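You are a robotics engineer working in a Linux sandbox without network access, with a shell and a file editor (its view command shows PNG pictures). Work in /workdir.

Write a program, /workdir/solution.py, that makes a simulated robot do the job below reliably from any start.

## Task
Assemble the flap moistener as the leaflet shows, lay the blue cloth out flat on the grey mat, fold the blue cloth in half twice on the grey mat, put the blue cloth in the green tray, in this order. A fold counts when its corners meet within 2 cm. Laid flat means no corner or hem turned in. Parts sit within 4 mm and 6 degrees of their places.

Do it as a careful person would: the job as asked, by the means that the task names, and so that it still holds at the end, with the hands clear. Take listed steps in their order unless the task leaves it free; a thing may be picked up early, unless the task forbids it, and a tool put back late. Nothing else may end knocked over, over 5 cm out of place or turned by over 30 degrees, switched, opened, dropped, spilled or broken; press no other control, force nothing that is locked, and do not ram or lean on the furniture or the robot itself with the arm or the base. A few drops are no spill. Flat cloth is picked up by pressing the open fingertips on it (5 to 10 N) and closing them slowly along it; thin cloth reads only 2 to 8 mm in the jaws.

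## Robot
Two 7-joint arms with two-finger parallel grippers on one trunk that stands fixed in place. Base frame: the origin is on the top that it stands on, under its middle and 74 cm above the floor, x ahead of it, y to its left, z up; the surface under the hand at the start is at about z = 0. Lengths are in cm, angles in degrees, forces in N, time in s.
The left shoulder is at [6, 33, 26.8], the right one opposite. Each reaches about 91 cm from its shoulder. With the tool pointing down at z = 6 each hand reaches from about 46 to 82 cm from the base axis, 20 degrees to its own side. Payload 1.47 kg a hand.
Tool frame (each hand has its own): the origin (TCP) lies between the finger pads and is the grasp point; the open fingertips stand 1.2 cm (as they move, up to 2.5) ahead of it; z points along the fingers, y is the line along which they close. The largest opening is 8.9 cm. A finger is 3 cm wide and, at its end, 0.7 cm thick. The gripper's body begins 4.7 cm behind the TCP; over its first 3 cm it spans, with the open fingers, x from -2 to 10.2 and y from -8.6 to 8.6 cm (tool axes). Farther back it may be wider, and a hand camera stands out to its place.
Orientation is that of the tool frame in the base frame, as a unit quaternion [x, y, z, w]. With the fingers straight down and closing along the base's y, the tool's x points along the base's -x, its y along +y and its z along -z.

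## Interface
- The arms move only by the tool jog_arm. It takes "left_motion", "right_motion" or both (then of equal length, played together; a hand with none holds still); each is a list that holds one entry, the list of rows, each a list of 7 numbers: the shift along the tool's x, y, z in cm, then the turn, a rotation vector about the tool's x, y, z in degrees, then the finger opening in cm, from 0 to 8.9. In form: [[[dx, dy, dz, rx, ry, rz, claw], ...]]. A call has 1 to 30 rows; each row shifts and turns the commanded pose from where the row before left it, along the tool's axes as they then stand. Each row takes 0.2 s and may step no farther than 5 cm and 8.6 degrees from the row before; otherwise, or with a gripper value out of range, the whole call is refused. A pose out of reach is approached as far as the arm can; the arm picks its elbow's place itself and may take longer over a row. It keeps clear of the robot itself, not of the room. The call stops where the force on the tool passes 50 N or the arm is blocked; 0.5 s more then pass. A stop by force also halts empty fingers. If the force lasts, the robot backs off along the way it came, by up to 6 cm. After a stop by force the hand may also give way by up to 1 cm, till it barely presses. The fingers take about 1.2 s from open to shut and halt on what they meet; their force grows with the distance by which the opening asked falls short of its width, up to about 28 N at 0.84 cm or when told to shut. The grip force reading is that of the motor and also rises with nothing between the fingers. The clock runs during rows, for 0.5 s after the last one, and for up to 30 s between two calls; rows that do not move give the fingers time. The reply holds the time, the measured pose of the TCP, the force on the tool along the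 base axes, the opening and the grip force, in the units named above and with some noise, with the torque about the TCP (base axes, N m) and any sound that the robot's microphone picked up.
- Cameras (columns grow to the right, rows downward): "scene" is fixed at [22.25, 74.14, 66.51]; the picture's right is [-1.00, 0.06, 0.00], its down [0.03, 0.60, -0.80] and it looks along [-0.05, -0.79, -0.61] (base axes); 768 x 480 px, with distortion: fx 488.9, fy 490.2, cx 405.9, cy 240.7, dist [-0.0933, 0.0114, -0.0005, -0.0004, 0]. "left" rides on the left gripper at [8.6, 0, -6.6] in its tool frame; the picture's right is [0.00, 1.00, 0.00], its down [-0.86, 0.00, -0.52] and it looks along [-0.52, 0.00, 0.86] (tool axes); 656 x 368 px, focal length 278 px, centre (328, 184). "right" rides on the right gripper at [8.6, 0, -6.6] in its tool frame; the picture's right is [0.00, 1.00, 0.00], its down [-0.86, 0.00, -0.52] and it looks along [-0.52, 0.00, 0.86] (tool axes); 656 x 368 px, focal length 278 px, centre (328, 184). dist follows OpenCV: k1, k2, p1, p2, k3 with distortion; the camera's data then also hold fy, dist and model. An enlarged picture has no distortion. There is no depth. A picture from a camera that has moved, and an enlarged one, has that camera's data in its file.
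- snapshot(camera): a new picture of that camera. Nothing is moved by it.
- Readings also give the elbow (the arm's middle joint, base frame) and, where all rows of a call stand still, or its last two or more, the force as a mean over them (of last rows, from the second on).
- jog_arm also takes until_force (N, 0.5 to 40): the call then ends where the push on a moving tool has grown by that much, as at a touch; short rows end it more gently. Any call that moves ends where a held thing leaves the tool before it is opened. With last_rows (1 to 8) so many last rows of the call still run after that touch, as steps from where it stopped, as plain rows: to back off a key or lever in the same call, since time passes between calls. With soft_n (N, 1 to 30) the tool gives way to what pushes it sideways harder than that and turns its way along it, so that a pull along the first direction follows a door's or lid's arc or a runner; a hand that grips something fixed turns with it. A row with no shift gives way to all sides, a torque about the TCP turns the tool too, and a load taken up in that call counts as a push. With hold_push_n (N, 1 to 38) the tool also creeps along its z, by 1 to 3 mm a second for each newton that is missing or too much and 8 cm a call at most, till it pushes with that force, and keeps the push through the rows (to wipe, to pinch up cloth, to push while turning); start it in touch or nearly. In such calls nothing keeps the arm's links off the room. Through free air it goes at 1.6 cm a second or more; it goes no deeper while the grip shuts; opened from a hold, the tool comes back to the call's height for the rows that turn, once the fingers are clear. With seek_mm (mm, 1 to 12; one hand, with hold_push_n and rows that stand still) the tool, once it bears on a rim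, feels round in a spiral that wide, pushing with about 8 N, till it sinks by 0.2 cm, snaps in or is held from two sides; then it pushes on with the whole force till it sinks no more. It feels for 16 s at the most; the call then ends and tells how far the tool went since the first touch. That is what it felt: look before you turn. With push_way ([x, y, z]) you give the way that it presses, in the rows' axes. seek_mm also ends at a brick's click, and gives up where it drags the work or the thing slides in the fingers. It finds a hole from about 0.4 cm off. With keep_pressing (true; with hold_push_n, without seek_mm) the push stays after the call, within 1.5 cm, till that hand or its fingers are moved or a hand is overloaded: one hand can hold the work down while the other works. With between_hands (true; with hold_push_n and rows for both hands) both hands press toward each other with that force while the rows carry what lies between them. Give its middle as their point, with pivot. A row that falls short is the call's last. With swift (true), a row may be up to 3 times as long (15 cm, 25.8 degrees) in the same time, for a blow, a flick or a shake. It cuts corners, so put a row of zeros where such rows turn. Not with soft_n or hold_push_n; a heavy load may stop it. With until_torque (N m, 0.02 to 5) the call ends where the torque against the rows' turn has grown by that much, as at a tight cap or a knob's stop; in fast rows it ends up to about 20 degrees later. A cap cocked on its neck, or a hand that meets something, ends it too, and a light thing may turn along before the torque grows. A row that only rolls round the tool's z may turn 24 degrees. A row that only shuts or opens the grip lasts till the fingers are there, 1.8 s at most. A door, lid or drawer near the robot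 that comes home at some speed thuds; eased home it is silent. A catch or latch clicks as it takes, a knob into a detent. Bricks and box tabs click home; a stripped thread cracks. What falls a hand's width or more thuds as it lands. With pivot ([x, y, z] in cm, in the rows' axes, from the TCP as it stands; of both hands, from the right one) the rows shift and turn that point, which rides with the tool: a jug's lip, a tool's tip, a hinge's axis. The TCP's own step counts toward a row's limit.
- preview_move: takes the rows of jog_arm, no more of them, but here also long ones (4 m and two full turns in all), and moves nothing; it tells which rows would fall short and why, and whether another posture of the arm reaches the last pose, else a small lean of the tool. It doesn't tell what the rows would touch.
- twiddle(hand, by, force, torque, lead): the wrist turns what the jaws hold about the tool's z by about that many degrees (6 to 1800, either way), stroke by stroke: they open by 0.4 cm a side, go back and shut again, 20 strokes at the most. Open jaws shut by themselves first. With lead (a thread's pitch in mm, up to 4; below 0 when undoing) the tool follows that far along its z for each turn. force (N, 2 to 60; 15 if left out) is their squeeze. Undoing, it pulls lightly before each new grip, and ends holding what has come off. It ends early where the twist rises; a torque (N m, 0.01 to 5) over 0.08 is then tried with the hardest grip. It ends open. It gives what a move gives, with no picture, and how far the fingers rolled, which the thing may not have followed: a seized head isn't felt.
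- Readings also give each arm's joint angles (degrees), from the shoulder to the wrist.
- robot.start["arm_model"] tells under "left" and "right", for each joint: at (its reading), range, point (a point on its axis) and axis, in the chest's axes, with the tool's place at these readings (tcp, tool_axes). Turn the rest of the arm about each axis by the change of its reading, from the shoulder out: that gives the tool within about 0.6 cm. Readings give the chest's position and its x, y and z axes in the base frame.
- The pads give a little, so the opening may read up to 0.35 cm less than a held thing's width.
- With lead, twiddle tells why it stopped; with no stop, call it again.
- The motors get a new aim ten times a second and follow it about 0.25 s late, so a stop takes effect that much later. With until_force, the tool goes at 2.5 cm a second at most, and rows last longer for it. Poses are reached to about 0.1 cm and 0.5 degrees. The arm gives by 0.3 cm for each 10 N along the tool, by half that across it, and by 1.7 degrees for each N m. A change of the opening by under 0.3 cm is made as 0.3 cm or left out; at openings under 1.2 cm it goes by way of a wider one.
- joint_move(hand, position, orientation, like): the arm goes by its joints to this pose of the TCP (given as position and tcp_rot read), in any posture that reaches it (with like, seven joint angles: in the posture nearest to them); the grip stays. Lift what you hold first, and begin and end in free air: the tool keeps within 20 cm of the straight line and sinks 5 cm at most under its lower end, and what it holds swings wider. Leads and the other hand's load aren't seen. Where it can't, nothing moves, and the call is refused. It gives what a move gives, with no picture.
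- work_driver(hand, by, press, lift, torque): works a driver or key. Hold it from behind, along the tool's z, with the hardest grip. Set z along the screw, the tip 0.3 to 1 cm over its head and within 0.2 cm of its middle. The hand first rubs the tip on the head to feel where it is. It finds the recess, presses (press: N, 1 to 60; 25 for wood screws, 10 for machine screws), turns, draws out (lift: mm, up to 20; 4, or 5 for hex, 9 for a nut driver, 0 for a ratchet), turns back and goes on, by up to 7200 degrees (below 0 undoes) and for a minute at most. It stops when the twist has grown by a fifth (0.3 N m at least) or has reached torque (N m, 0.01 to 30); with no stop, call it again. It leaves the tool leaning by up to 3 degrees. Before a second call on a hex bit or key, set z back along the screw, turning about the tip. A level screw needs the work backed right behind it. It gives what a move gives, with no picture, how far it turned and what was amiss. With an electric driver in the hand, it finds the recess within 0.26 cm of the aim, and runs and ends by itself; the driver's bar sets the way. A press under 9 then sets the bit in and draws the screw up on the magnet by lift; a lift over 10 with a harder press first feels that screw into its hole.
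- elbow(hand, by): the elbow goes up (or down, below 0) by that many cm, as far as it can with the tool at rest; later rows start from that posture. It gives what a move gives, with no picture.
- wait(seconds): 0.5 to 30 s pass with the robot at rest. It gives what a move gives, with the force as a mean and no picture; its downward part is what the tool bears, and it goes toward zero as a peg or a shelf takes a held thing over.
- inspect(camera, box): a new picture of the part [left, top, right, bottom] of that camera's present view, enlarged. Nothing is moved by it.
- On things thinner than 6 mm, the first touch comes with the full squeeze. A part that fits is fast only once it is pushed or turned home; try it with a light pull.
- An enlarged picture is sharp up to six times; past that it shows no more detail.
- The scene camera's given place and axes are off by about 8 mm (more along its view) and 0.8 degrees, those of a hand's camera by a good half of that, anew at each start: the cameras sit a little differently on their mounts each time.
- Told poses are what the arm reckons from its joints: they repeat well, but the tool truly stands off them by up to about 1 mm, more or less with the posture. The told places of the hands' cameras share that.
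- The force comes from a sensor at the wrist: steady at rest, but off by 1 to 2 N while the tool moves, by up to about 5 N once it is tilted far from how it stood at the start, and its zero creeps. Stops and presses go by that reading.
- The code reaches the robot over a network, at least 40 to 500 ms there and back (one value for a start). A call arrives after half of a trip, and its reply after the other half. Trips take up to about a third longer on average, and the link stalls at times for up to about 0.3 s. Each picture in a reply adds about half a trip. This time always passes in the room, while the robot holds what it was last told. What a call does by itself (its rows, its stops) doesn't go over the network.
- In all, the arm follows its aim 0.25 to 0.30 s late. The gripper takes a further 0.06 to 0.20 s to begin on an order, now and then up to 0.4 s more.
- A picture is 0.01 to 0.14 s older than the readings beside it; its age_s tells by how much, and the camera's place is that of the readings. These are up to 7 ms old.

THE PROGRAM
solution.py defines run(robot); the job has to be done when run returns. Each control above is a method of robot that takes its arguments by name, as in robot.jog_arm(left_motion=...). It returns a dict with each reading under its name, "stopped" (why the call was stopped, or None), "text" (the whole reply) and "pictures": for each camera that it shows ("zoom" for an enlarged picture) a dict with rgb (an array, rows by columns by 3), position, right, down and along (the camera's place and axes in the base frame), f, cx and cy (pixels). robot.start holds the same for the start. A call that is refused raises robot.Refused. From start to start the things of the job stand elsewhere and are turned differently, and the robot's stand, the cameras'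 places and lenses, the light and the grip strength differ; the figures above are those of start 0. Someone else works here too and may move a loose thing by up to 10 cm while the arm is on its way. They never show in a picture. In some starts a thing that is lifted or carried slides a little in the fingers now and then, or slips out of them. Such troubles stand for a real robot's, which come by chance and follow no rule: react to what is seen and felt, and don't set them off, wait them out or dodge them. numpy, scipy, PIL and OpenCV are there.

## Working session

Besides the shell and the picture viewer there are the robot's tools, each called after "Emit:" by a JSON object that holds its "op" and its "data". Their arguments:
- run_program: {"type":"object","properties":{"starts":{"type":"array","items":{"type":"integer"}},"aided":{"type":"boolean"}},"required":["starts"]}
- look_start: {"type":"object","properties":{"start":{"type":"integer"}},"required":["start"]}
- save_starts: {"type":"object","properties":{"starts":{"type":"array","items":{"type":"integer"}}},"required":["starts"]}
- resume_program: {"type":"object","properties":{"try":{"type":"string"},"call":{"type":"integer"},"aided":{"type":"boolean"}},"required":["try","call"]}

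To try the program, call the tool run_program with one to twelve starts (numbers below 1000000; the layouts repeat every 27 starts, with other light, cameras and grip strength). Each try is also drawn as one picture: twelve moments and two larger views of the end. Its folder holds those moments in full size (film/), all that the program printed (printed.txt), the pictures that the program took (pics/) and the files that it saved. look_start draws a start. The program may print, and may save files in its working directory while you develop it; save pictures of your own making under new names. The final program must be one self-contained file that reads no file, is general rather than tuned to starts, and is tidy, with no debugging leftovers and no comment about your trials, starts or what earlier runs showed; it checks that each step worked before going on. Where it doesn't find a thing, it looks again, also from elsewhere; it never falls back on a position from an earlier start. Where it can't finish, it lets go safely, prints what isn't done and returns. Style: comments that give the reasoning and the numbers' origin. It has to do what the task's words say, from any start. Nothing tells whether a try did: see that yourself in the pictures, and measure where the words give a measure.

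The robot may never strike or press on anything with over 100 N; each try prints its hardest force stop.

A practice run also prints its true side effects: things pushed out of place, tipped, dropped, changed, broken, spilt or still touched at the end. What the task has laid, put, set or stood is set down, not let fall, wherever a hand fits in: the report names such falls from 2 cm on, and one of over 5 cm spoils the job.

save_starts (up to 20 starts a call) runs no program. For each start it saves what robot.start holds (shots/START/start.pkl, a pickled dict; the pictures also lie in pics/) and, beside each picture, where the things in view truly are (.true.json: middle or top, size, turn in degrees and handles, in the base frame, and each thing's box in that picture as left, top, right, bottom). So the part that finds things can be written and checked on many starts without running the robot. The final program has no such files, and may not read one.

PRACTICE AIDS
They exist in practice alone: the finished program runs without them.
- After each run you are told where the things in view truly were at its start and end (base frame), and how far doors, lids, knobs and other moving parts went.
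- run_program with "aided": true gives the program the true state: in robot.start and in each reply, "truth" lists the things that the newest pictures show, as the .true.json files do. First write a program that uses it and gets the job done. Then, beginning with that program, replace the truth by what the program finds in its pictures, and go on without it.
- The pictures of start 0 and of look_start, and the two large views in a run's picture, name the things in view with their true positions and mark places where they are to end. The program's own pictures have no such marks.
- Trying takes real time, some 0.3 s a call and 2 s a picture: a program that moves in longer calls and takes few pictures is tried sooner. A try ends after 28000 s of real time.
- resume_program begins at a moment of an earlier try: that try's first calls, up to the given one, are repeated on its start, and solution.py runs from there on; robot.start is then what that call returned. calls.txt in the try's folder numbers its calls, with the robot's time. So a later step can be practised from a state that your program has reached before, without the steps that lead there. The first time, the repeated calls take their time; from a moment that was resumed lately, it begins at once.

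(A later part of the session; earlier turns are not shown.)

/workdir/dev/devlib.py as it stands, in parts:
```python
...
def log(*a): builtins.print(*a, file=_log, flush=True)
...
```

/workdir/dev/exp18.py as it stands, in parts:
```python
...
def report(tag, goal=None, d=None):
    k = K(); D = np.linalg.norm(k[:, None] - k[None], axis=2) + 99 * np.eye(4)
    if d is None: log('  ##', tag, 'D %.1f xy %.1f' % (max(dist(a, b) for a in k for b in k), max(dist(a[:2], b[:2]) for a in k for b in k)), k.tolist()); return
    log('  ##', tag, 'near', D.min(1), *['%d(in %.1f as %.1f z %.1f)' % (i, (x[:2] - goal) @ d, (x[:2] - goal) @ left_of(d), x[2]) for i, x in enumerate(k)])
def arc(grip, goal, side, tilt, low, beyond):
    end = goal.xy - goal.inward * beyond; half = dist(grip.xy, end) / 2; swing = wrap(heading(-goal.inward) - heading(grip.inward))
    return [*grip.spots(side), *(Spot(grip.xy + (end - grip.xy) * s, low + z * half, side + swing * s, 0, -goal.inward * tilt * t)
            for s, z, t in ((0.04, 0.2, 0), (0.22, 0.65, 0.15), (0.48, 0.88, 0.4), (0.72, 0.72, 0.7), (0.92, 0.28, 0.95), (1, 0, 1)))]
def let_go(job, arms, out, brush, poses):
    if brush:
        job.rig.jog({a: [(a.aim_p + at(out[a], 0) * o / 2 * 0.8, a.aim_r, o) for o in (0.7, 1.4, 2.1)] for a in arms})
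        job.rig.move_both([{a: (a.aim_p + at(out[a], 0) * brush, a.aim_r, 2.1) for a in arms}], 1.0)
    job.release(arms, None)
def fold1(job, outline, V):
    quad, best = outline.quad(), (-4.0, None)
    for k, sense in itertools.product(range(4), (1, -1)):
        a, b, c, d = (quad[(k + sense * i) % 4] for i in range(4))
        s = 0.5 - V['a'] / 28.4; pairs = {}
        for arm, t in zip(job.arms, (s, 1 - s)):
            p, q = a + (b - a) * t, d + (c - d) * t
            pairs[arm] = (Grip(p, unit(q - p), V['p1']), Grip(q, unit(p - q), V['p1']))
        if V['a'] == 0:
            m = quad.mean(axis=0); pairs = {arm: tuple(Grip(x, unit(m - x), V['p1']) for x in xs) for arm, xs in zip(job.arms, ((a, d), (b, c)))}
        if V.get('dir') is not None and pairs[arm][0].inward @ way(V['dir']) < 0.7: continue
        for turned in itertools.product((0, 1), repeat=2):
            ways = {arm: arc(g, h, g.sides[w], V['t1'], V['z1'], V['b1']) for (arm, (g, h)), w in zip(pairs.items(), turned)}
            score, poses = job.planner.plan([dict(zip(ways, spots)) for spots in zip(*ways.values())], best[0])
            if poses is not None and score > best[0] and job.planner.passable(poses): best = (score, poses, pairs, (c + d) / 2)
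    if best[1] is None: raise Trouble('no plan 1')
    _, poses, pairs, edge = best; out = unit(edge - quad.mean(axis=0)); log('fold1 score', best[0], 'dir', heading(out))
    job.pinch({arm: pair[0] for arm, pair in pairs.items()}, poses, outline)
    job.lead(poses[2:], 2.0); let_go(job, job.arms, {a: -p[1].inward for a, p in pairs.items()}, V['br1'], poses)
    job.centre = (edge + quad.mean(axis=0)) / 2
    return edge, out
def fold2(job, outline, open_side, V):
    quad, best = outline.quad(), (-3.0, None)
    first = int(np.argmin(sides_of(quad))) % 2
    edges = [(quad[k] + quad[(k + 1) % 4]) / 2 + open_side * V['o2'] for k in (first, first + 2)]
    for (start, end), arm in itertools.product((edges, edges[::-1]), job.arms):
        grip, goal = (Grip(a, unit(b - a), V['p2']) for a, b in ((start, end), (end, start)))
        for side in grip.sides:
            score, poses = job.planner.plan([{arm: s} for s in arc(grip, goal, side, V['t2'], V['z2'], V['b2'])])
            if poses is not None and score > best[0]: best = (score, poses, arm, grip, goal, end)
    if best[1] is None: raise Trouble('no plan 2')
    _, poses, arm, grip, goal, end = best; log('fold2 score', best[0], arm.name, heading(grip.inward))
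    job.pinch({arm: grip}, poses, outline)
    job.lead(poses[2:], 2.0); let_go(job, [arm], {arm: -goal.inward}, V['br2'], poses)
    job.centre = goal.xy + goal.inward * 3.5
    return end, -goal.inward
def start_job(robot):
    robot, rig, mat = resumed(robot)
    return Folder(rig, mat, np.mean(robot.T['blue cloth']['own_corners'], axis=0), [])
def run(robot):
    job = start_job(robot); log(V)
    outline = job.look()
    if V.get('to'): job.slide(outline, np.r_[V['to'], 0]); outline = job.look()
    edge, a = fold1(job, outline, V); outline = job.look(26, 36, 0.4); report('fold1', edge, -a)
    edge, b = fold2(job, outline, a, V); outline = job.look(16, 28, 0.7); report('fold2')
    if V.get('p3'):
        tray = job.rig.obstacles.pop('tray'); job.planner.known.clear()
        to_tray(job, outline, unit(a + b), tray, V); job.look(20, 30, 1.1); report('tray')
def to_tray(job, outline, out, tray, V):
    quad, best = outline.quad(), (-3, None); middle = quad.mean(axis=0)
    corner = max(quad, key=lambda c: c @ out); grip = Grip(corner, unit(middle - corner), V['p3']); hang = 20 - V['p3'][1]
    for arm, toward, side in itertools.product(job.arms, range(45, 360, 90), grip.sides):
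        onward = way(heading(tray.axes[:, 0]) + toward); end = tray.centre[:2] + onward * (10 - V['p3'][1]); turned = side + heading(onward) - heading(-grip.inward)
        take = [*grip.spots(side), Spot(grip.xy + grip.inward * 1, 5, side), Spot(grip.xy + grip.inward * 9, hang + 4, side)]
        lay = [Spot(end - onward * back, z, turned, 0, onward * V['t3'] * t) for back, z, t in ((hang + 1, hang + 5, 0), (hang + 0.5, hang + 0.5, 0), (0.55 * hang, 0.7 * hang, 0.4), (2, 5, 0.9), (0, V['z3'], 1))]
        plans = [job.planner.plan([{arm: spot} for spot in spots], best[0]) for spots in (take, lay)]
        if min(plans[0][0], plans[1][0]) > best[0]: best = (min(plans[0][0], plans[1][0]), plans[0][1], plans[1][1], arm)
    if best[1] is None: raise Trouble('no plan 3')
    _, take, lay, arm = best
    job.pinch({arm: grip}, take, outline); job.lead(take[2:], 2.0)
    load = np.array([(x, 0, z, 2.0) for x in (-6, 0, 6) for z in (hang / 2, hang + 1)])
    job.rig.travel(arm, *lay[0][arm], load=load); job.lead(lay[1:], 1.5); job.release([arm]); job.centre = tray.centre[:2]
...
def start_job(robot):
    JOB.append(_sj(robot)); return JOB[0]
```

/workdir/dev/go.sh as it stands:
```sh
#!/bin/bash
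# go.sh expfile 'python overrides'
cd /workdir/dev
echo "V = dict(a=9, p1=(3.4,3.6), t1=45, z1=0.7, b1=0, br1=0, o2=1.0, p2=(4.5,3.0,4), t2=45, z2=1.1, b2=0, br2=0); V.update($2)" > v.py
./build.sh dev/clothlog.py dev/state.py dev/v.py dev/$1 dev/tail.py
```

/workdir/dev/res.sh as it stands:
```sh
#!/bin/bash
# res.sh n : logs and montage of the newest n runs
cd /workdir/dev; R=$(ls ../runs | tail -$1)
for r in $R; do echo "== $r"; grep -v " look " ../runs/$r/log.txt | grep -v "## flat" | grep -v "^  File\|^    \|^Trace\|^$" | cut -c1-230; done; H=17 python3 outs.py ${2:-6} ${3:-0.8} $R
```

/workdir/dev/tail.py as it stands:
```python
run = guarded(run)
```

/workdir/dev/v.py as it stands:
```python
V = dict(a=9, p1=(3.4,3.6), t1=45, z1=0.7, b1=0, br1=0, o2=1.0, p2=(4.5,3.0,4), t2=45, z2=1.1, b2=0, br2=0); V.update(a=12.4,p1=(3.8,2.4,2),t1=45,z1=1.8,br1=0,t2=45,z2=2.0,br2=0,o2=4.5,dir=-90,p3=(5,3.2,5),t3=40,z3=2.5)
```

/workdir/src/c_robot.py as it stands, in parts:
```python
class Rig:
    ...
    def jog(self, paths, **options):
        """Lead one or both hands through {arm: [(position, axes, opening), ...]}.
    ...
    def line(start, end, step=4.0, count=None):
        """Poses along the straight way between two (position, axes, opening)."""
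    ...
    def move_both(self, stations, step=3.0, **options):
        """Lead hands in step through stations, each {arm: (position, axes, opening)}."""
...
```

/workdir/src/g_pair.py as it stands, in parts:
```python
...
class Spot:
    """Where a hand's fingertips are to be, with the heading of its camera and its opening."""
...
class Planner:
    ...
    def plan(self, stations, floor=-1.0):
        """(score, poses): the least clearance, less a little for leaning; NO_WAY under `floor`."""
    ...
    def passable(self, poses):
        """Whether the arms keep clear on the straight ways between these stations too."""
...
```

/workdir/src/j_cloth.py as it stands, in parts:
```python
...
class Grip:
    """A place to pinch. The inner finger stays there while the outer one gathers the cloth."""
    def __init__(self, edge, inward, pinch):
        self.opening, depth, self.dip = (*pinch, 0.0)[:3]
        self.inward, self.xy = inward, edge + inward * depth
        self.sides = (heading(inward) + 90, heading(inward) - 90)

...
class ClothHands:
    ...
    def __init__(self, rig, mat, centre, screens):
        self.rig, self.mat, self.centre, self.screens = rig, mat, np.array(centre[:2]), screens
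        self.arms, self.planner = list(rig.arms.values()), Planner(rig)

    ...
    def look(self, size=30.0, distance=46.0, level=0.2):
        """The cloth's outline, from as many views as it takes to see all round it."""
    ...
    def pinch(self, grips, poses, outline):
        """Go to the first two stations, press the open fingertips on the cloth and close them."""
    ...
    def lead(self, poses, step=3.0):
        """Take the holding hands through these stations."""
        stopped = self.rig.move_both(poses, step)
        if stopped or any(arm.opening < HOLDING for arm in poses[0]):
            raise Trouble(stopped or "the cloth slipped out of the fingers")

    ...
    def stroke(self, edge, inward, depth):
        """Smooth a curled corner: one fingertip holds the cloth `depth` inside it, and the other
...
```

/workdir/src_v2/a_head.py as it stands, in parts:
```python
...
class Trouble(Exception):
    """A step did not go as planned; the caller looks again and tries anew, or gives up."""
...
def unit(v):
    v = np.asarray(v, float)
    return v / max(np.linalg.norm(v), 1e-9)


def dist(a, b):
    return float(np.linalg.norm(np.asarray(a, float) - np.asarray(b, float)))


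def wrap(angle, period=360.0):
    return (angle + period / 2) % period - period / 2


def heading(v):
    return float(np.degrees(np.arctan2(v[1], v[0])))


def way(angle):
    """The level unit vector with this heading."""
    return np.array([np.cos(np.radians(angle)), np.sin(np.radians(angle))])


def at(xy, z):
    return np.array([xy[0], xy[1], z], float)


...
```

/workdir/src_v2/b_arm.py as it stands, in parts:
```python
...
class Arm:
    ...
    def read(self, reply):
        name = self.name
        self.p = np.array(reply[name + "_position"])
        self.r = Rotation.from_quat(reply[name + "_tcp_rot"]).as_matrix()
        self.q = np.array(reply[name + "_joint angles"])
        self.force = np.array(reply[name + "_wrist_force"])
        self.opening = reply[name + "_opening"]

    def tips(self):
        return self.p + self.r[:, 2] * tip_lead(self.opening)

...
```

View /workdir/view/a.png

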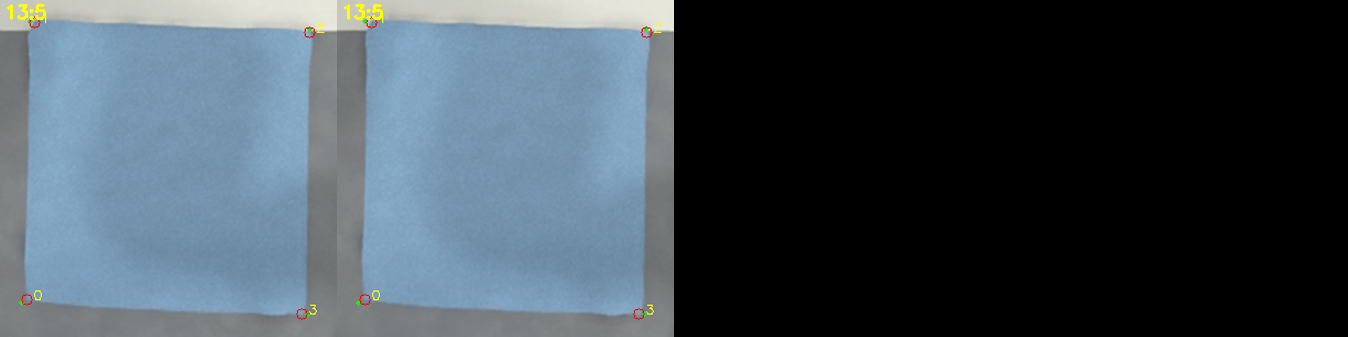

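```bash
cd /workdir/dev; python3 - <<'E'
s=open('exp18.py').read()
a=s.index("def arc("); b=s.index("def fold1(")
s=s[:a]+'''def arc(grip, goal, side, tilt, low, beyond, brush=0):
    out = -goal.inward; end = goal.xy + out * beyond; half = dist(grip.xy, end) / 2; swing = wrap(heading(out) - heading(grip.inward))
    spots = [*grip.spots(side), *(Spot(grip.xy + (end - grip.xy) * s, low + z * (half - low), side + swing * s, 0, out * tilt * t)
            for s, z, t in ((0.04, 0.2, 0), (0.22, 0.68, 0.15), (0.48, 0.92, 0.4), (0.72, 0.75, 0.7), (0.92, 0.3, 0.95), (1, 0, 1)))]
    side += swing
    if brush: return spots + [Spot(end + out * 1.0, low, side, 2, out * tilt), Spot(end + out * (1 + brush), V.get('bz', low), side, 2, out * tilt), Spot(end + out * (1 + brush), 7, side, 2, out * tilt / 2)]
    back = at(out * np.sin(np.radians(tilt)), np.cos(np.radians(tilt)))
    return spots + [Spot(end, low - 0.7 * np.sin(np.radians(tilt)), side, 1.5, out * tilt), Spot(end + back[:2] * 3, low + back[2] * 3, side, 1.5, out * tilt), Spot(end + back[:2] * 3, 8, side, 1.5, out * tilt / 2)]
def lead_out(job, poses):
    job.lead(poses[2:-3], 2.0); log('   at', *[a.tips() for a in poses[0]], *[a.opening for a in poses[0]])
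    job.rig.jog({a: job.rig.line((a.aim_p, a.aim_r, 0), poses[-3][a], count=4) + [poses[-3][a]] * 2 for a in poses[0]})
    job.rig.move_both(poses[-2:-1], 1.0); job.rig.move_both(poses[-1:], 3.0)
    for a in poses[0]: a.busy = False
'''+s[b:]
s=s.replace("V['z1'], V['b1'])","V['z1'], V['b1'], V['br1'])").replace("V['z2'], V['b2'])","V['z2'], V['b2'], V['br2'])")
import re
s=re.sub(r"job.lead\(poses\[2:\], 2.0\); let_go.*","lead_out(job, poses)",s)
s=s.replace("report('fold1', edge, -a)\n","""report('fold1', edge, -a)
    if V.get('s1'):
        quad = outline.quad()
        for c in sorted(quad, key=lambda c: -c @ a)[:2]: job.stroke(c, unit(unit(edge - c) - a), V['s1'])
        outline = job.look(26, 36, 0.4); report('stroked', edge, -a)
""").replace("report('fold2')\n","""report('fold2')
    if V.get('s2'):
        c = max(outline.quad(), key=lambda c: c @ (a + b)); job.stroke(c, -unit(a + b), V['s2']); outline = job.look(16, 28, 0.7); report('stroked')
""")
open('exp18.py','w').write(s)
E
sed -i 's/V = dict(.*br2=0)/V = dict(a=0, p1=(3.8,2.6,2), t1=0, z1=0.6, b1=0, br1=0, o2=3.5, p2=(4.5,3.0,4), t2=0, z2=0.8, b2=0, br2=0, to=(35.5,12.5), dir=0, p3=(5,3.2,5), t3=0, z3=1.5)/' go.sh; ./go.sh exp18.py 'br1=3.5,br2=4'
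```

```text
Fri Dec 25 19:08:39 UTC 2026
```

Emit:
{"op": "resume_program", "data": {"try": "027_start13", "call": 162, "aided": true}}

```text
start 13: the program ran to its end; ended at 517 s after 47 calls; force stops 0; side effects: none; picture: runs/037_start13/film.png
truly, at the start (base frame, cm): moistener foot middle [11.2, -6.9, 0.8], turned -97.0 degrees; blue well middle [21.1, -21.2, 2.6], turned -96.0 degrees; felt wick middle [6.6, -19.4, 0.9], turned 94.0 degrees; white roller middle [28.4, -27.7, 2.2], turned -5.0 degrees; steel collar middle [36.2, -7.3, 0.6], turned 14.0 degrees; blue cloth middle [25.8, 22.7, 2.3], its own corners [[21.4, 24.4, 0.4], [24.5, 12.3, 0.2], [22.0, 21.9, 4.5], [22.3, 32.1, 0.1]], 22% lying open; grey mat top [28.3, 19.0, 0.0], turned -90.0 degrees; green tray top [34.4, -45.7, 0.4], turned -90.0 degrees; green tray middle [34.4, -45.7, 1.1], turned -90.0 degrees; roller chock middle [28.6, -27.7, 0.6], turned -96.0 degrees; moistener leaflet middle [63.9, -14.8, 13.3], turned -88.0 degrees
truly, at the end (base frame, cm): moistener foot middle [11.2, -6.9, 0.8], turned -97.0 degrees; blue well middle [21.1, -21.2, 2.6], turned -96.0 degrees; felt wick middle [6.6, -19.4, 0.9], turned 94.0 degrees; white roller middle [28.4, -27.7, 2.2], turned -5.0 degrees; steel collar middle [36.2, -7.3, 0.6], turned 14.0 degrees; blue cloth middle [46.7, 22.9, 0.7], its own corners [[53.1, 27.2, 1.2], [55.4, 28.2, 0.1], [54.4, 29.0, 1.0], [53.2, 27.8, 2.3]], 27% lying open; grey mat top [28.3, 19.0, 0.0], turned -90.0 degrees; green tray top [34.4, -45.7, 0.4], turned -90.0 degrees; yellow t-shirt middle [28.8, 54.4, 5.2], its own corners (two of the hem, then the upper outer ends) [[38.5, 57.5, 4.9], [38.2, 51.0, 5.5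], [31.6, 48.8, 5.0], [31.0, 60.0, 5.0]], the middle of its top edge [38.7, 54.5, 4.7], 28% lying open; folded yellow t-shirt middle [30.6, 53.8, 3.0], turned -89.0 degrees; folded yellow t-shirt middle [30.1, 54.2, 1.0], turned -91.0 degrees; moistener leaflet middle [63.9, -14.8, 13.3], turned -88.0 degrees
EXC Trouble('no plan 3')
```

```bash
cd /workdir/dev; ./go.sh exp18.py 't1=35,z1=1.8,b1=0.6,t2=35,z2=2.0,s1=6.5,s2=6.5,t3=35,z3=2.5'
```

```text
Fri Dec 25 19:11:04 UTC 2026
```

Emit:
{"op": "resume_program", "data": {"try": "027_start13", "call": 162, "aided": true}}

```text
start 13: the program ran to its end; ended at 566 s after 72 calls; force stops 0; side effects: none; picture: runs/038_start13/film.png
truly, at the start (base frame, cm): moistener foot middle [11.2, -6.9, 0.8], turned -97.0 degrees; blue well middle [21.1, -21.2, 2.6], turned -96.0 degrees; felt wick middle [6.6, -19.4, 0.9], turned 94.0 degrees; white roller middle [28.4, -27.7, 2.2], turned -5.0 degrees; steel collar middle [36.2, -7.3, 0.6], turned 14.0 degrees; blue cloth middle [25.8, 22.7, 2.3], its own corners [[21.4, 24.4, 0.4], [24.5, 12.3, 0.2], [22.0, 21.9, 4.5], [22.3, 32.1, 0.1]], 22% lying open; grey mat top [28.3, 19.0, 0.0], turned -90.0 degrees; green tray top [34.4, -45.7, 0.4], turned -90.0 degrees; green tray middle [34.4, -45.7, 1.1], turned -90.0 degrees; roller chock middle [28.6, -27.7, 0.6], turned -96.0 degrees; moistener leaflet middle [63.9, -14.8, 13.3], turned -88.0 degrees
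truly, at the end (base frame, cm): moistener foot middle [11.2, -6.9, 0.8], turned -97.0 degrees; blue well middle [21.1, -21.2, 2.6], turned -96.0 degrees; felt wick middle [6.6, -19.4, 0.9], turned 94.0 degrees; white roller middle [28.4, -27.7, 2.2], turned -5.0 degrees; steel collar middle [36.2, -7.3, 0.6], turned 14.0 degrees; blue cloth middle [44.1, 21.1, 0.6], its own corners [[50.9, 26.6, 0.3], [51.8, 26.4, 0.1], [51.1, 27.4, 1.7], [51.8, 27.9, 1.2]], 26% lying open; grey mat top [28.3, 19.0, 0.0], turned -90.0 degrees; green tray top [34.4, -45.7, 0.4], turned -90.0 degrees; folded yellow t-shirt middle [30.6, 53.8, 3.0], turned -89.0 degrees; yellow t-shirt middle [28.8, 54.4, 5.2], its own corners (two of the hem, then the upper outer ends) [[38.5, 57.5, 4.9], [38.2, 51.0, 5.5], [31.6, 48.8, 5.0], [31.0, 60.0, 5.0]], the middle of its top edge [38.7, 54.5, 4.7], 28% lying open; folded yellow t-shirt middle [30.1, 54.2, 1.0], turned -91.0 degrees; roller chock middle [28.6, -27.7, 0.6], turned -96.0 degrees; moistener leaflet middle [63.9, -14.8, 13.3], turned -88.0 degrees; green tray middle [34.4, -45.7, 1.1], turned -90.0 degrees
EXC Trouble('no plan 3')
```

```bash
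cd /workdir/dev; sed -i 's/| grep -v "## flat"/| grep -v "## flat\\|release"/' res.sh; ./res.sh 2 6 0.8
```

```text
== 037_start13
{'a': 0, 'p1': (3.8, 2.6, 2), 't1': 0, 'z1': 0.6, 'b1': 0, 'br1': 3.5, 'o2': 3.5, 'p2': (4.5, 3.0, 4), 't2': 0, 'z2': 0.8, 'b2': 0, 'br2': 4, 'to': (35.5, 12.5), 'dir': 0, 'p3': (5, 3.2, 5), 't3': 0, 'z3': 1.5}
fold1 score 0.8596741292538489 dir 87.95704172022302
24 pinched left +0.0 [48.29  0.47  0.39] o 0.16 f [ 0.8 -1.7  6.3] 
25 pinched right +0.0 [22.52  0.36  0.16] o 0.20 f [-1.5 -1.9  9.2] 
   at [48.23 24.98  0.46] [23.57 25.24  0.28] 0.16 0.2
  ## fold1 near [0.73 1.58 1.58 0.73] 0(in -0.6 as -13.7 z 0.2) 1(in -1.8 as 15.1 z 0.1) 2(in -2.4 as 14.0 z 1.1) 3(in -0.7 as -14.4 z 0.4)
fold2 score 1.72 right 0.9342161868632187
40 pinched right +0.0 [24.94 24.83  0.22] o 0.32 f [-1.8 -0.2  5.6] 
   at [48.13 24.79  0.62] 0.32
  ## fold2 D 3.1 xy 2.5 [[53.1, 27.2, 1.2], [55.4, 28.2, 0.1], [54.4, 29.0, 1.0], [53.2, 27.8, 2.3]]
<run_path>.Trouble: no plan 3
== 038_start13
{'a': 0, 'p1': (3.8, 2.6, 2), 't1': 35, 'z1': 1.8, 'b1': 0.6, 'br1': 0, 'o2': 3.5, 'p2': (4.5, 3.0, 4), 't2': 35, 'z2': 2.0, 'b2': 0, 'br2': 0, 'to': (35.5, 12.5), 'dir': 0, 'p3': (5, 3.2, 5), 't3': 35, 'z3': 2.5, 's1': 6.5, 's2':
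fold1 score 0.6666666666666667 dir -0.5111609034078188
23 pinched left +0.0 [23.09 24.69  0.65] o 0.13 f [-1.2  0.9  8.7] 
27 pinched left +0.6 [23.53 24.03  0.64] o 0.16 f [-0.1 -0.4  2.5] 
28 pinched right +0.0 [22.59  0.33  0.15] o 0.20 f [-1.6 -0.8  7.1] 
   at [48.62 25.1   1.87] [47.91 -0.32  1.41] 0.16 0.2
  ## fold1 near [1.12 1.12 1.02 1.02] 0(in -0.3 as -14.1 z 0.7) 1(in -1.2 as -13.8 z 0.1) 2(in 1.1 as 14.0 z 0.1) 3(in 0.3 as 13.6 z 0.6)
  ## stroked near [1.1  1.1  0.82 0.82] 0(in -0.4 as -14.3 z 0.6) 1(in -1.3 as -13.9 z 0.1) 2(in 1.2 as 14.0 z 0.1) 3(in 0.5 as 13.7 z 0.4)
fold2 score 2.0 left 85.69640084731877
58 pinched left +0.0 [45.64  1.31  0.18] o 0.68 f [ 0.2 -2.8  6.3] 
   at [46.95 24.81  2.04] 0.59
  ## fold2 D 2.3 xy 1.9 [[50.4, 26.5, 0.3], [51.3, 26.2, 0.1], [50.3, 25.7, 2.1], [51.2, 27.4, 1.7]]
  ## stroked D 2.0 xy 1.6 [[50.9, 26.6, 0.3], [51.8, 26.4, 0.1], [51.1, 27.4, 1.7], [51.8, 27.9, 1.2]]
<run_path>.Trouble: no plan 3
```

View /workdir/view/a.png

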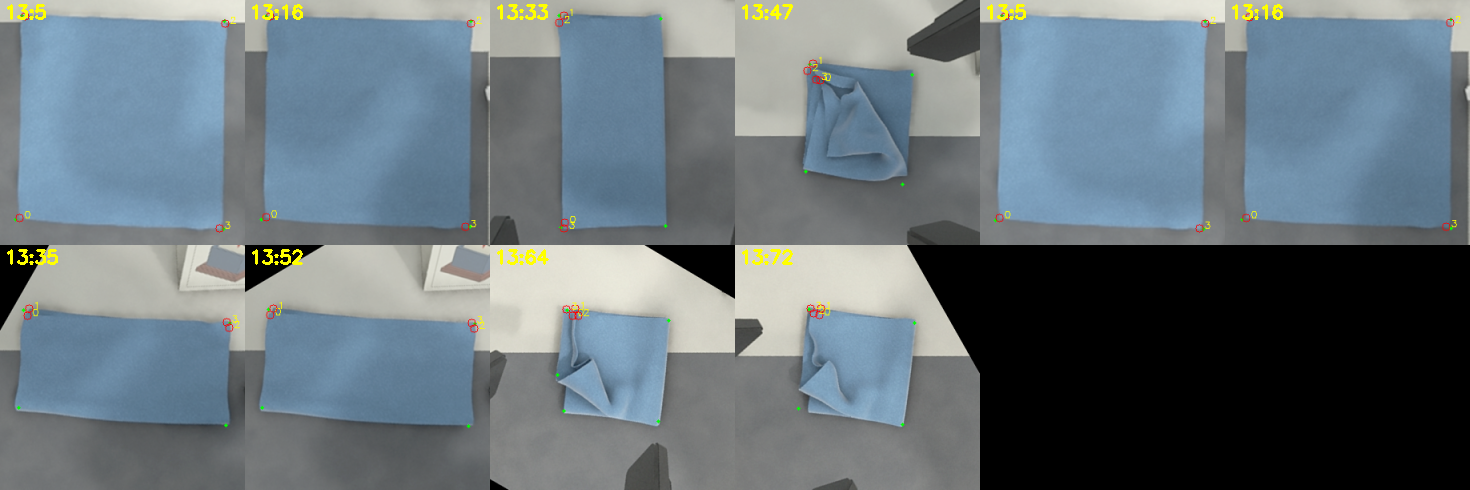

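```bash
cd /workdir
cd dev; python3 - <<'E'
s=open('exp18.py').read()
a=s.index("def fold1("); b=s.index("def start_job(")
s=s[:a]+'''def corner_grip(quad, k, pinch, along=None):
    c = quad[k]; u, v = unit(quad[(k + 1) % 4] - c), unit(quad[k - 1] - c)
    if along is None: return Grip(c, unit(u + v), pinch)
    u, v = (u, v) if abs(u @ along) > 0.7 else (v, u)
    return Grip(c + v * 1.8, u, pinch)
def fold(job, outline, out, pinch, tilt, low, beyond, brush, hem=None):
    quad, best = outline.quad(), (-4.0, None); order = np.argsort(quad @ out)
    for ks in (order[:2], order[1::-1]):
        pairs = {}
        for arm, k in zip(job.arms, ks):
            g = next(j for j in order[2:] if (j - k) % 2); along = out if hem is not None and (quad[k] - quad.mean(axis=0)) @ hem > 0 else None
            pairs[arm] = (corner_grip(quad, k, pinch, along), corner_grip(quad, g, pinch, along))
        for turned in itertools.product((0, 1), repeat=2):
            ways = {arm: arc(g, h, g.sides[w], tilt, low, beyond, brush) for (arm, (g, h)), w in zip(pairs.items(), turned)}
            score, poses = job.planner.plan([dict(zip(ways, spots)) for spots in zip(*ways.values())], best[0])
            if poses is not None and score > best[0] and job.planner.passable(poses): best = (score, poses, pairs)
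    if best[1] is None: raise Trouble('no plan')
    _, poses, pairs = best; log('fold score', best[0], [np.degrees(np.arccos(-p[1][2, 2])).round() for p in poses[1].values()])
    job.pinch({arm: pair[0] for arm, pair in pairs.items()}, poses, outline); lead_out(job, poses)
    edge = quad[order[2:]].mean(axis=0); job.centre = (edge + quad.mean(axis=0)) / 2
    return edge
'''+s[b:]
s=s.replace("edge, a = fold1(job, outline, V);","a, b = way(V['d1']), way(V['d2']); edge = fold(job, outline, a, V['p1'], V['t1'], V['z1'], V['b1'], V['br1']);")
s=s.replace("edge, b = fold2(job, outline, a, V);","fold(job, outline, b, V['p2'], V['t2'], V['z2'], V['b2'], V['br2'], -a if V['hem'] else None);")
open('exp18.py','w').write(s)
E
sed -i 's/V = dict(.*z3=1.5)/V = dict(p1=(3.8,2.6,2), t1=35, z1=1.8, b1=0.6, br1=0, p2=(4.2,2.8,4), t2=35, z2=2.0, b2=0.3, br2=0, to=(35.5,12.5), d1=-90, d2=0, hem=0, p3=(5,3.2,5), t3=35, z3=2.5)/' go.sh; ./go.sh exp18.py ''
```

```text
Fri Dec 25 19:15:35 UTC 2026
```

Emit:
{"op": "resume_program", "data": {"try": "027_start13", "call": 162, "aided": true}}

```text
start 13: the program ran to its end; ended at 468 s after 25 calls; force stops 0; side effects: blotting cloth is still touched; picture: runs/039_start13/film.png
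truly, at the start (base frame, cm): moistener foot middle [11.2, -6.9, 0.8], turned -97.0 degrees; blue well middle [21.1, -21.2, 2.6], turned -96.0 degrees; felt wick middle [6.6, -19.4, 0.9], turned 94.0 degrees; white roller middle [28.4, -27.7, 2.2], turned -5.0 degrees; steel collar middle [36.2, -7.3, 0.6], turned 14.0 degrees; blue cloth middle [25.8, 22.7, 2.3], its own corners [[21.4, 24.4, 0.4], [24.5, 12.3, 0.2], [22.0, 21.9, 4.5], [22.3, 32.1, 0.1]], 22% lying open; grey mat top [28.3, 19.0, 0.0], turned -90.0 degrees; green tray top [34.4, -45.7, 0.4], turned -90.0 degrees; green tray middle [34.4, -45.7, 1.1], turned -90.0 degrees; roller chock middle [28.6, -27.7, 0.6], turned -96.0 degrees; moistener leaflet middle [63.9, -14.8, 13.3], turned -88.0 degrees
truly, at the end (base frame, cm): moistener foot middle [11.2, -6.9, 0.8], turned -97.0 degrees; blue well middle [21.1, -21.2, 2.6], turned -96.0 degrees; felt wick middle [6.6, -19.4, 0.9], turned 94.0 degrees; white roller middle [28.4, -27.7, 2.2], turned -5.0 degrees; steel collar middle [36.2, -7.3, 0.6], turned 14.0 degrees; blue cloth middle [36.3, 6.2, 0.7], its own corners [[24.2, 2.1, 0.6], [47.8, -0.2, 2.1], [49.1, -2.6, 0.1], [21.1, -0.2, 0.6]], 50% lying open; grey mat top [28.3, 19.0, 0.0], turned -90.0 degrees; moistener leaflet middle [63.9, -14.8, 13.3], turned -88.0 degrees
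EXC Trouble('the cloth slipped out of the fingers')
```

```bash
cd /workdir/dev; ./go.sh exp18.py 'd1=0,d2=-90,hem=1'
```

```text
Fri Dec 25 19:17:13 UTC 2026
```

Emit:
{"op": "resume_program", "data": {"try": "027_start13", "call": 162, "aided": true}}

```text
start 13: the program ran to its end; ended at 553 s after 59 calls; force stops 0; side effects: none; picture: runs/040_start13/film.png
truly, at the start (base frame, cm): moistener foot middle [11.2, -6.9, 0.8], turned -97.0 degrees; blue well middle [21.1, -21.2, 2.6], turned -96.0 degrees; felt wick middle [6.6, -19.4, 0.9], turned 94.0 degrees; white roller middle [28.4, -27.7, 2.2], turned -5.0 degrees; steel collar middle [36.2, -7.3, 0.6], turned 14.0 degrees; blue cloth middle [25.8, 22.7, 2.3], its own corners [[21.4, 24.4, 0.4], [24.5, 12.3, 0.2], [22.0, 21.9, 4.5], [22.3, 32.1, 0.1]], 22% lying open; grey mat top [28.3, 19.0, 0.0], turned -90.0 degrees; green tray top [34.4, -45.7, 0.4], turned -90.0 degrees; green tray middle [34.4, -45.7, 1.1], turned -90.0 degrees; roller chock middle [28.6, -27.7, 0.6], turned -96.0 degrees; moistener leaflet middle [63.9, -14.8, 13.3], turned -88.0 degrees
truly, at the end (base frame, cm): moistener foot middle [11.2, -6.9, 0.8], turned -97.0 degrees; blue well middle [21.1, -21.2, 2.6], turned -96.0 degrees; felt wick middle [6.6, -19.4, 0.9], turned 94.0 degrees; white roller middle [28.4, -27.7, 2.2], turned -5.0 degrees; steel collar middle [36.2, -7.3, 0.6], turned 14.0 degrees; blue cloth middle [35.7, -46.8, 1.7], its own corners [[28.1, -39.7, 2.0], [28.1, -40.7, 2.2], [32.5, -48.6, 0.5], [28.6, -40.0, 0.5]], 24% lying open; grey mat top [28.3, 19.0, 0.0], turned -90.0 degrees; green tray top [34.4, -45.7, 0.4], turned -90.0 degrees; green tray middle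 [34.4, -45.7, 1.1], turned -90.0 degrees; roller chock middle [28.6, -27.7, 0.6], turned -96.0 degrees; yellow t-shirt middle [28.8, 54.4, 5.2], its own corners (two of the hem, then the upper outer ends) [[38.5, 57.5, 4.9], [38.2, 51.0, 5.5], [31.6, 48.8, 5.0], [31.0, 60.0, 5.0]], the middle of its top edge [38.7, 54.5, 4.7], 28% lying open; moistener leaflet middle [63.9, -14.8, 13.3], turned -88.0 degrees; folded yellow t-shirt middle [30.6, 53.8, 3.0], turned -89.0 degrees; folded yellow t-shirt middle [30.1, 54.2, 1.0], turned -91.0 degrees
```

```bash
cd /workdir/dev; ./res.sh 2 5 0.9
```

```text
== 039_start13
{'p1': (3.8, 2.6, 2), 't1': 35, 'z1': 1.8, 'b1': 0.6, 'br1': 0, 'p2': (4.2, 2.8, 4), 't2': 35, 'z2': 2.0, 'b2': 0.3, 'br2': 0, 'to': (35.5, 12.5), 'd1': -90, 'd2': 0, 'hem': 0, 'p3': (5, 3.2, 5), 't3': 35, 'z3': 2.5}
fold score 1.44 [np.float64(2.0), np.float64(2.0)]
23 pinched left +0.0 [48.59 24.89  0.14] o 0.20 f [ 0.7 -0.1  5.4] 
24 pinched right +0.0 [23.81 25.69  0.17] o 0.20 f [-1.1  0.6  5.9] 
<run_path>.Trouble: the cloth slipped out of the fingers
== 040_start13
{'p1': (3.8, 2.6, 2), 't1': 35, 'z1': 1.8, 'b1': 0.6, 'br1': 0, 'p2': (4.2, 2.8, 4), 't2': 35, 'z2': 2.0, 'b2': 0.3, 'br2': 0, 'to': (35.5, 12.5), 'd1': 0, 'd2': -90, 'hem': 1, 'p3': (5, 3.2, 5), 't3': 35, 'z3': 2.5}
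fold score 0.6666666666666667 [np.float64(20.0), np.float64(2.0)]
23 pinched left +0.0 [22.97 24.68  0.61] o 0.16 f [-0.8  0.4  7.4] 
24 pinched right +0.0 [22.5   0.17  0.15] o 0.20 f [-2.  -1.5  8.2] 
   at [48.46 25.22  2.04] [47.98 -0.47  1.63] 0.16 0.2
  ## fold1 near [1.17 1.17 0.62 0.62] 0(in -0.5 as -13.8 z 1.1) 1(in -1.1 as -13.7 z 0.1) 2(in 0.5 as 14.0 z 0.1) 3(in 0.2 as 13.8 z 0.6)
fold score 0.6666666666666667 [np.float64(20.0), np.float64(11.0)]
37 still_there True [32.    0.81 15.    1.  ] 
38 pinched left +0.0 [47.89 25.51  0.64] o 0.36 f [1.6 0.5 5.2] 
39 pinched right +0.0 [39.24 24.56  0.43] o 0.20 f [0.6 1.4 6.3] 
   at [47.17 -0.04  1.67] [37.2   0.44  2.43] 0.29 0.2
  ## fold2 D 2.8 xy 2.4 [[48.7, -2.2, 1.1], [47.5, -0.1, 1.7], [48.8, -2.0, 0.1], [49.2, -1.8, 0.2]]
52 pinched right +0.0 [47.74  0.85  0.61] o 0.40 f [ 1.  -1.6  6.8] 
  ## tray D 10.0 xy 9.9 [[28.1, -39.7, 2.0], [28.1, -40.7, 2.2], [32.5, -48.6, 0.5], [28.6, -40.0, 0.5]]
```

View /workdir/view/a.png

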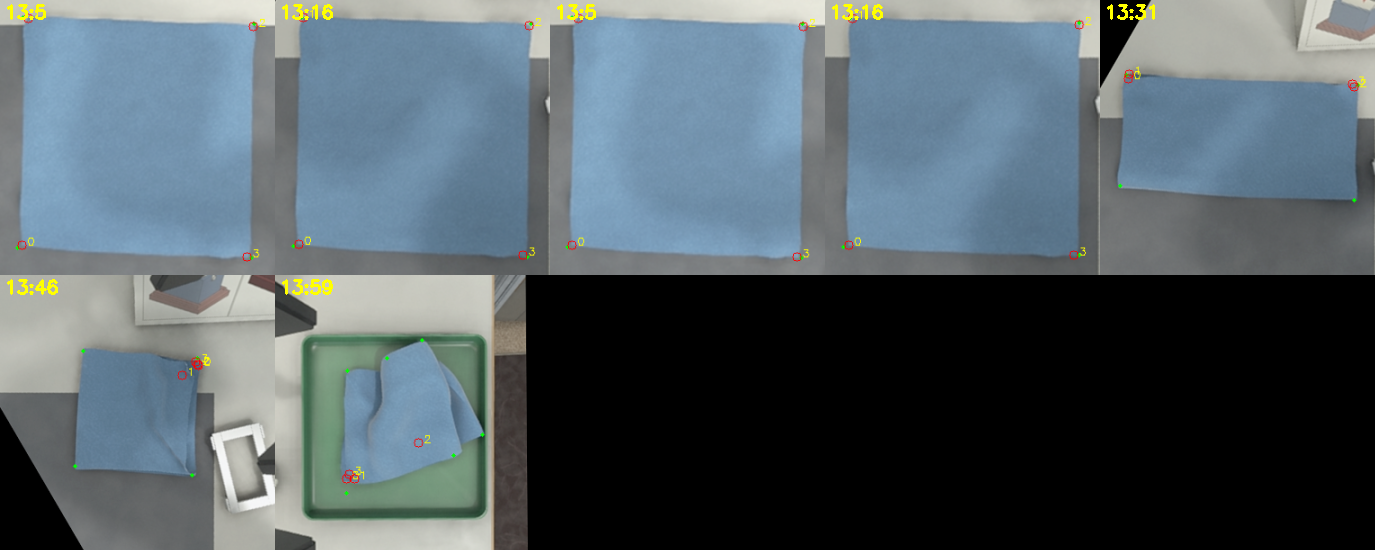

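```bash
cd /workdir/dev; python3 - <<'E'
s=open('exp18.py').read()
s=s.replace("to_tray(job, outline, unit(a + b), tray, V)","to_tray(job, outline, a, b, tray, V)").replace("def to_tray(job, outline, out, tray, V):","def to_tray(job, outline, a, b, tray, V):")
s=s.replace("""    corner = max(quad, key=lambda c: c @ out); grip = Grip(corner, unit(middle - corner), V['p3']); hang = 20 - V['p3'][1]
    for arm, toward, side in itertools.product(job.arms, range(45, 360, 90), grip.sides):
        onward = way(heading(tray.axes[:, 0]) + toward); end = tray.centre[:2] + onward * (10 - V['p3'][1]);""","""    out = {'K': a + b, 'M': -a - b, 'E1': -b, 'E4': b, 'E3': a}[V['hold']]; n = 2 if V['hold'][0] == 'E' else 1
    corner = quad[np.argsort(-quad @ out)[:n]].mean(axis=0); grip = Grip(corner + a * V.get('o3', 0), unit(middle - corner), V['p3']); half = dist(middle, corner); hang = 2 * half - V['p3'][1]
    for arm, toward, side in itertools.product(job.arms, range(45 * (n == 1), 360, 90), grip.sides):
        onward = way(heading(tray.axes[:, 0]) + toward); end = tray.centre[:2] + onward * (half - V['p3'][1]);""")
s=s.replace("grip.inward * 9, hang + 4","grip.inward * hang * 0.6, hang + 4")
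s=s.replace("""        for turned in itertools.product((0, 1), repeat=2):
            ways = {arm: arc(g, h, g.sides[w], tilt, low, beyond, brush) for (arm, (g, h)), w in zip(pairs.items(), turned)}
""","""        for turned in itertools.product((0, 1), repeat=2):
            ways = {arm: arc(g, h, g.sides[w], tilt, low, beyond, brush) for (arm, (g, h)), w in zip(pairs.items(), turned)}
            for arm, (g, h) in pairs.items():
                if hem is not None and abs(g.inward @ hem) < 0.3:
                    for x in ways[arm]: x.__init__(x.tip + at(hem, 0) * -0.8 * (x.tip[2] <= 0), x.tip[2], x.side, x.opening, x.lean + hem * 18)
""")
open('exp18.py','w').write(s)
E
./go.sh exp18.py 'd1=0,d2=-90,hem=1,b1=0.3,b2=0.3,s2=6.5,hold="E1",p3=(5,3.2,5),t3=0,z3=1.5'
```

```text
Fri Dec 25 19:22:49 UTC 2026
```

Emit:
{"op": "resume_program", "data": {"try": "027_start13", "call": 162, "aided": true}}

```text
start 13: the program ran to its end; ended at 588 s after 73 calls; force stops 0; side effects: none; picture: runs/041_start13/film.png
truly, at the start (base frame, cm): moistener foot middle [11.2, -6.9, 0.8], turned -97.0 degrees; blue well middle [21.1, -21.2, 2.6], turned -96.0 degrees; felt wick middle [6.6, -19.4, 0.9], turned 94.0 degrees; white roller middle [28.4, -27.7, 2.2], turned -5.0 degrees; steel collar middle [36.2, -7.3, 0.6], turned 14.0 degrees; blue cloth middle [25.8, 22.7, 2.3], its own corners [[21.4, 24.4, 0.4], [24.5, 12.3, 0.2], [22.0, 21.9, 4.5], [22.3, 32.1, 0.1]], 22% lying open; grey mat top [28.3, 19.0, 0.0], turned -90.0 degrees; green tray top [34.4, -45.7, 0.4], turned -90.0 degrees; green tray middle [34.4, -45.7, 1.1], turned -90.0 degrees; roller chock middle [28.6, -27.7, 0.6], turned -96.0 degrees; moistener leaflet middle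 [63.9, -14.8, 13.3], turned -88.0 degrees
truly, at the end (base frame, cm): moistener foot middle [11.2, -6.9, 0.8], turned -97.0 degrees; blue well middle [21.1, -21.2, 2.6], turned -96.0 degrees; felt wick middle [6.6, -19.4, 0.9], turned 94.0 degrees; white roller middle [28.4, -27.7, 2.2], turned -5.0 degrees; steel collar middle [36.2, -7.3, 0.6], turned 14.0 degrees; blue cloth middle [33.4, -49.3, 2.0], its own corners [[32.5, -50.5, 0.5], [39.9, -53.6, 2.3], [41.3, -54.8, 0.5], [32.9, -47.3, 0.6]], 23% lying open; grey mat top [28.3, 19.0, 0.0], turned -90.0 degrees; green tray top [34.4, -45.7, 0.4], turned -90.0 degrees; green tray middle [34.4, -45.7, 1.1], turned -90.0 degrees; roller chock middle [28.6, -27.7, 0.6], turned -96.0 degrees; yellow t-shirt middle [28.8, 54.4, 5.2], its own corners (two of the hem, then the upper outer ends) [[38.5, 57.5, 4.9], [38.2, 51.0, 5.5], [31.6, 48.8, 5.0], [31.0, 60.0, 5.0]], the middle of its top edge [38.7, 54.5, 4.7], 28% lying open; folded yellow t-shirt middle [30.6, 53.8, 3.0], turned -89.0 degrees; folded yellow t-shirt middle [30.1, 54.2, 1.0], turned -91.0 degrees
```

```bash
cd /workdir/dev; ./go.sh exp18.py 'd1=-90,d2=0,hem=1,p1=(4.2,3.0,2),b1=0.3,b2=0.3,s2=6.5,hold="K",p3=(6.5,4.4,6),t3=35,z3=2.5'
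```

```text
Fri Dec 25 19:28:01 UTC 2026
```

Emit:
{"op": "resume_program", "data": {"try": "027_start13", "call": 162, "aided": true}}

```text
start 13: the program ran to its end; ended at 582 s after 70 calls; force stops 0; side effects: none; picture: runs/042_start13/film.png
truly, at the start (base frame, cm): moistener foot middle [11.2, -6.9, 0.8], turned -97.0 degrees; blue well middle [21.1, -21.2, 2.6], turned -96.0 degrees; felt wick middle [6.6, -19.4, 0.9], turned 94.0 degrees; white roller middle [28.4, -27.7, 2.2], turned -5.0 degrees; steel collar middle [36.2, -7.3, 0.6], turned 14.0 degrees; blue cloth middle [25.8, 22.7, 2.3], its own corners [[21.4, 24.4, 0.4], [24.5, 12.3, 0.2], [22.0, 21.9, 4.5], [22.3, 32.1, 0.1]], 22% lying open; grey mat top [28.3, 19.0, 0.0], turned -90.0 degrees; green tray top [34.4, -45.7, 0.4], turned -90.0 degrees; green tray middle [34.4, -45.7, 1.1], turned -90.0 degrees; roller chock middle [28.6, -27.7, 0.6], turned -96.0 degrees; moistener leaflet middle [63.9, -14.8, 13.3], turned -88.0 degrees
truly, at the end (base frame, cm): moistener foot middle [11.2, -6.9, 0.8], turned -97.0 degrees; blue well middle [21.1, -21.2, 2.6], turned -96.0 degrees; felt wick middle [6.6, -19.4, 0.9], turned 94.0 degrees; white roller middle [28.4, -27.7, 2.2], turned -5.0 degrees; steel collar middle [36.2, -7.3, 0.6], turned 14.0 degrees; blue cloth middle [35.2, -51.8, 2.0], its own corners [[27.7, -41.7, 1.5], [29.4, -40.0, 1.1], [40.5, -47.2, 1.5], [37.3, -59.8, -4.7]], 30% lying open; grey mat top [28.3, 19.0, 0.0], turned -90.0 degrees; green tray top [34.4, -45.7, 0.4], turned -90.0 degrees; green tray middle [34.4, -45.7, 1.1], turned -90.0 degrees; roller chock middle [28.6, -27.7, 0.6], turned -96.0 degrees; moistener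 leaflet middle [63.9, -14.8, 13.3], turned -88.0 degrees; yellow t-shirt middle [28.8, 54.4, 5.2], its own corners (two of the hem, then the upper outer ends) [[38.5, 57.5, 4.9], [38.2, 51.0, 5.5], [31.6, 48.8, 5.0], [31.0, 60.0, 5.0]], the middle of its top edge [38.7, 54.5, 4.7], 28% lying open; folded yellow t-shirt middle [30.6, 53.8, 3.0], turned -89.0 degrees; folded yellow t-shirt middle [30.1, 54.2, 1.0], turned -91.0 degrees
```

```bash
cd /workdir/dev; ./res.sh 2 6 0.8
```

```text
== 041_start13
{'p1': (3.8, 2.6, 2), 't1': 35, 'z1': 1.8, 'b1': 0.3, 'br1': 0, 'p2': (4.2, 2.8, 4), 't2': 35, 'z2': 2.0, 'b2': 0.3, 'br2': 0, 'to': (35.5, 12.5), 'd1': 0, 'd2': -90, 'hem': 1, 'p3': (5, 3.2, 5), 't3': 0, 'z3': 1.5, 's2': 6.5, 'ho
fold score 0.6666666666666667 [np.float64(20.0), np.float64(2.0)]
23 pinched left +0.0 [22.92 24.55  0.56] o 0.16 f [-0.7  0.1  4.8] 
24 pinched right +0.0 [22.51  0.39  0.16] o 0.16 f [-1.2 -1.5  7.3] 
   at [48.56 24.92  2.09] [47.79 -0.2   2.02] 0.13 0.16
  ## fold1 near [1.7  1.7  0.97 0.97] 0(in 1.1 as -14.3 z 0.8) 1(in -0.4 as -13.9 z 0.1) 2(in 0.5 as 14.0 z 0.1) 3(in 0.2 as 13.3 z 0.7)
fold score 1.6811514068350464 [np.float64(4.0), np.float64(18.0)]
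40 still_there True [31.    0.84 13.    1.  ] 
41 pinched left +0.0 [48.26 25.14  0.23] o 0.23 f [0.8 0.6 5.5] 
42 pinched right +0.0 [38.96 24.18  0.55] o 0.32 f [0.3 0.9 7.6] 
   at [47.08  0.13  2.15] [37.07  0.11  2.74] 0.23 0.32
  ## fold2 D 4.4 xy 4.4 [[46.4, -3.6, 0.1], [47.6, -0.6, 1.7], [49.2, -1.2, 0.1], [49.5, -0.5, 0.7]]
  ## stroked D 4.5 xy 4.5 [[46.5, -3.6, 0.1], [48.4, -1.4, 1.2], [49.2, -1.1, 0.1], [49.6, -0.4, 0.3]]
66 pinched right +0.0 [41.91  9.3   0.26] o 1.01 f [0.  1.5 7.6] 
  ## tray D 11.3 xy 11.3 [[32.5, -50.5, 0.5], [39.9, -53.6, 2.3], [41.3, -54.8, 0.5], [32.9, -47.3, 0.6]]
== 042_start13
{'p1': (4.2, 3.0, 2), 't1': 35, 'z1': 1.8, 'b1': 0.3, 'br1': 0, 'p2': (4.2, 2.8, 4), 't2': 35, 'z2': 2.0, 'b2': 0.3, 'br2': 0, 'to': (35.5, 12.5), 'd1': -90, 'd2': 0, 'hem': 1, 'p3': (6.5, 4.4, 6), 't3': 35, 'z3': 2.5, 's2': 6.5, 
fold score 1.72 [np.float64(2.0), np.float64(2.0)]
23 pinched left +0.0 [48.17 24.53  0.13] o 0.23 f [1.5 0.  5.1] 
24 pinched right +0.0 [24.04 25.2   0.16] o 0.20 f [-0.5  0.9  5.4] 
   at [47.22  0.31  2.02] [22.63  0.15  2.  ] 0.23 0.2
  ## fold1 near [0.22 1.57 1.57 0.22] 0(in -0.4 as 14.0 z 0.6) 1(in 0.3 as -13.2 z 1.2) 2(in 0.8 as -14.2 z 0.1) 3(in -0.3 as 14.0 z 0.4)
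fold score -0.5248112213969516 [np.float64(38.0), np.float64(4.0)]
39 pinched left +0.0 [22.8   8.61  1.08] o 0.40 f [-2.3 -1.1  8.8] 
40 pinched right +0.0 [22.57 -0.3   0.25] o 0.16 f [-0.8 -0.9  7.2] 
   at [46.89 10.5   2.79] [47.45 -0.74  2.41] 0.16 0.16
  ## fold2 D 18.9 xy 18.9 [[49.8, 0.1, 1.1], [47.6, -1.5, 1.1], [48.7, -1.2, 0.1], [34.2, 10.8, 1.7]]
  ## stroked D 19.0 xy 19.0 [[49.9, 0.1, 0.8], [47.9, -2.1, 1.0], [48.7, -1.3, 0.1], [34.2, 10.8, 1.7]]
63 pinched right +0.0 [46.67  1.14  0.29] o 0.23 f [-0.5 -0.7  7.5] 
  ## tray D 22.1 xy 21.3 [[27.7, -41.7, 1.5], [29.4, -40.0, 1.1], [40.5, -47.2, 1.5], [37.3, -59.8, -4.7]]
```

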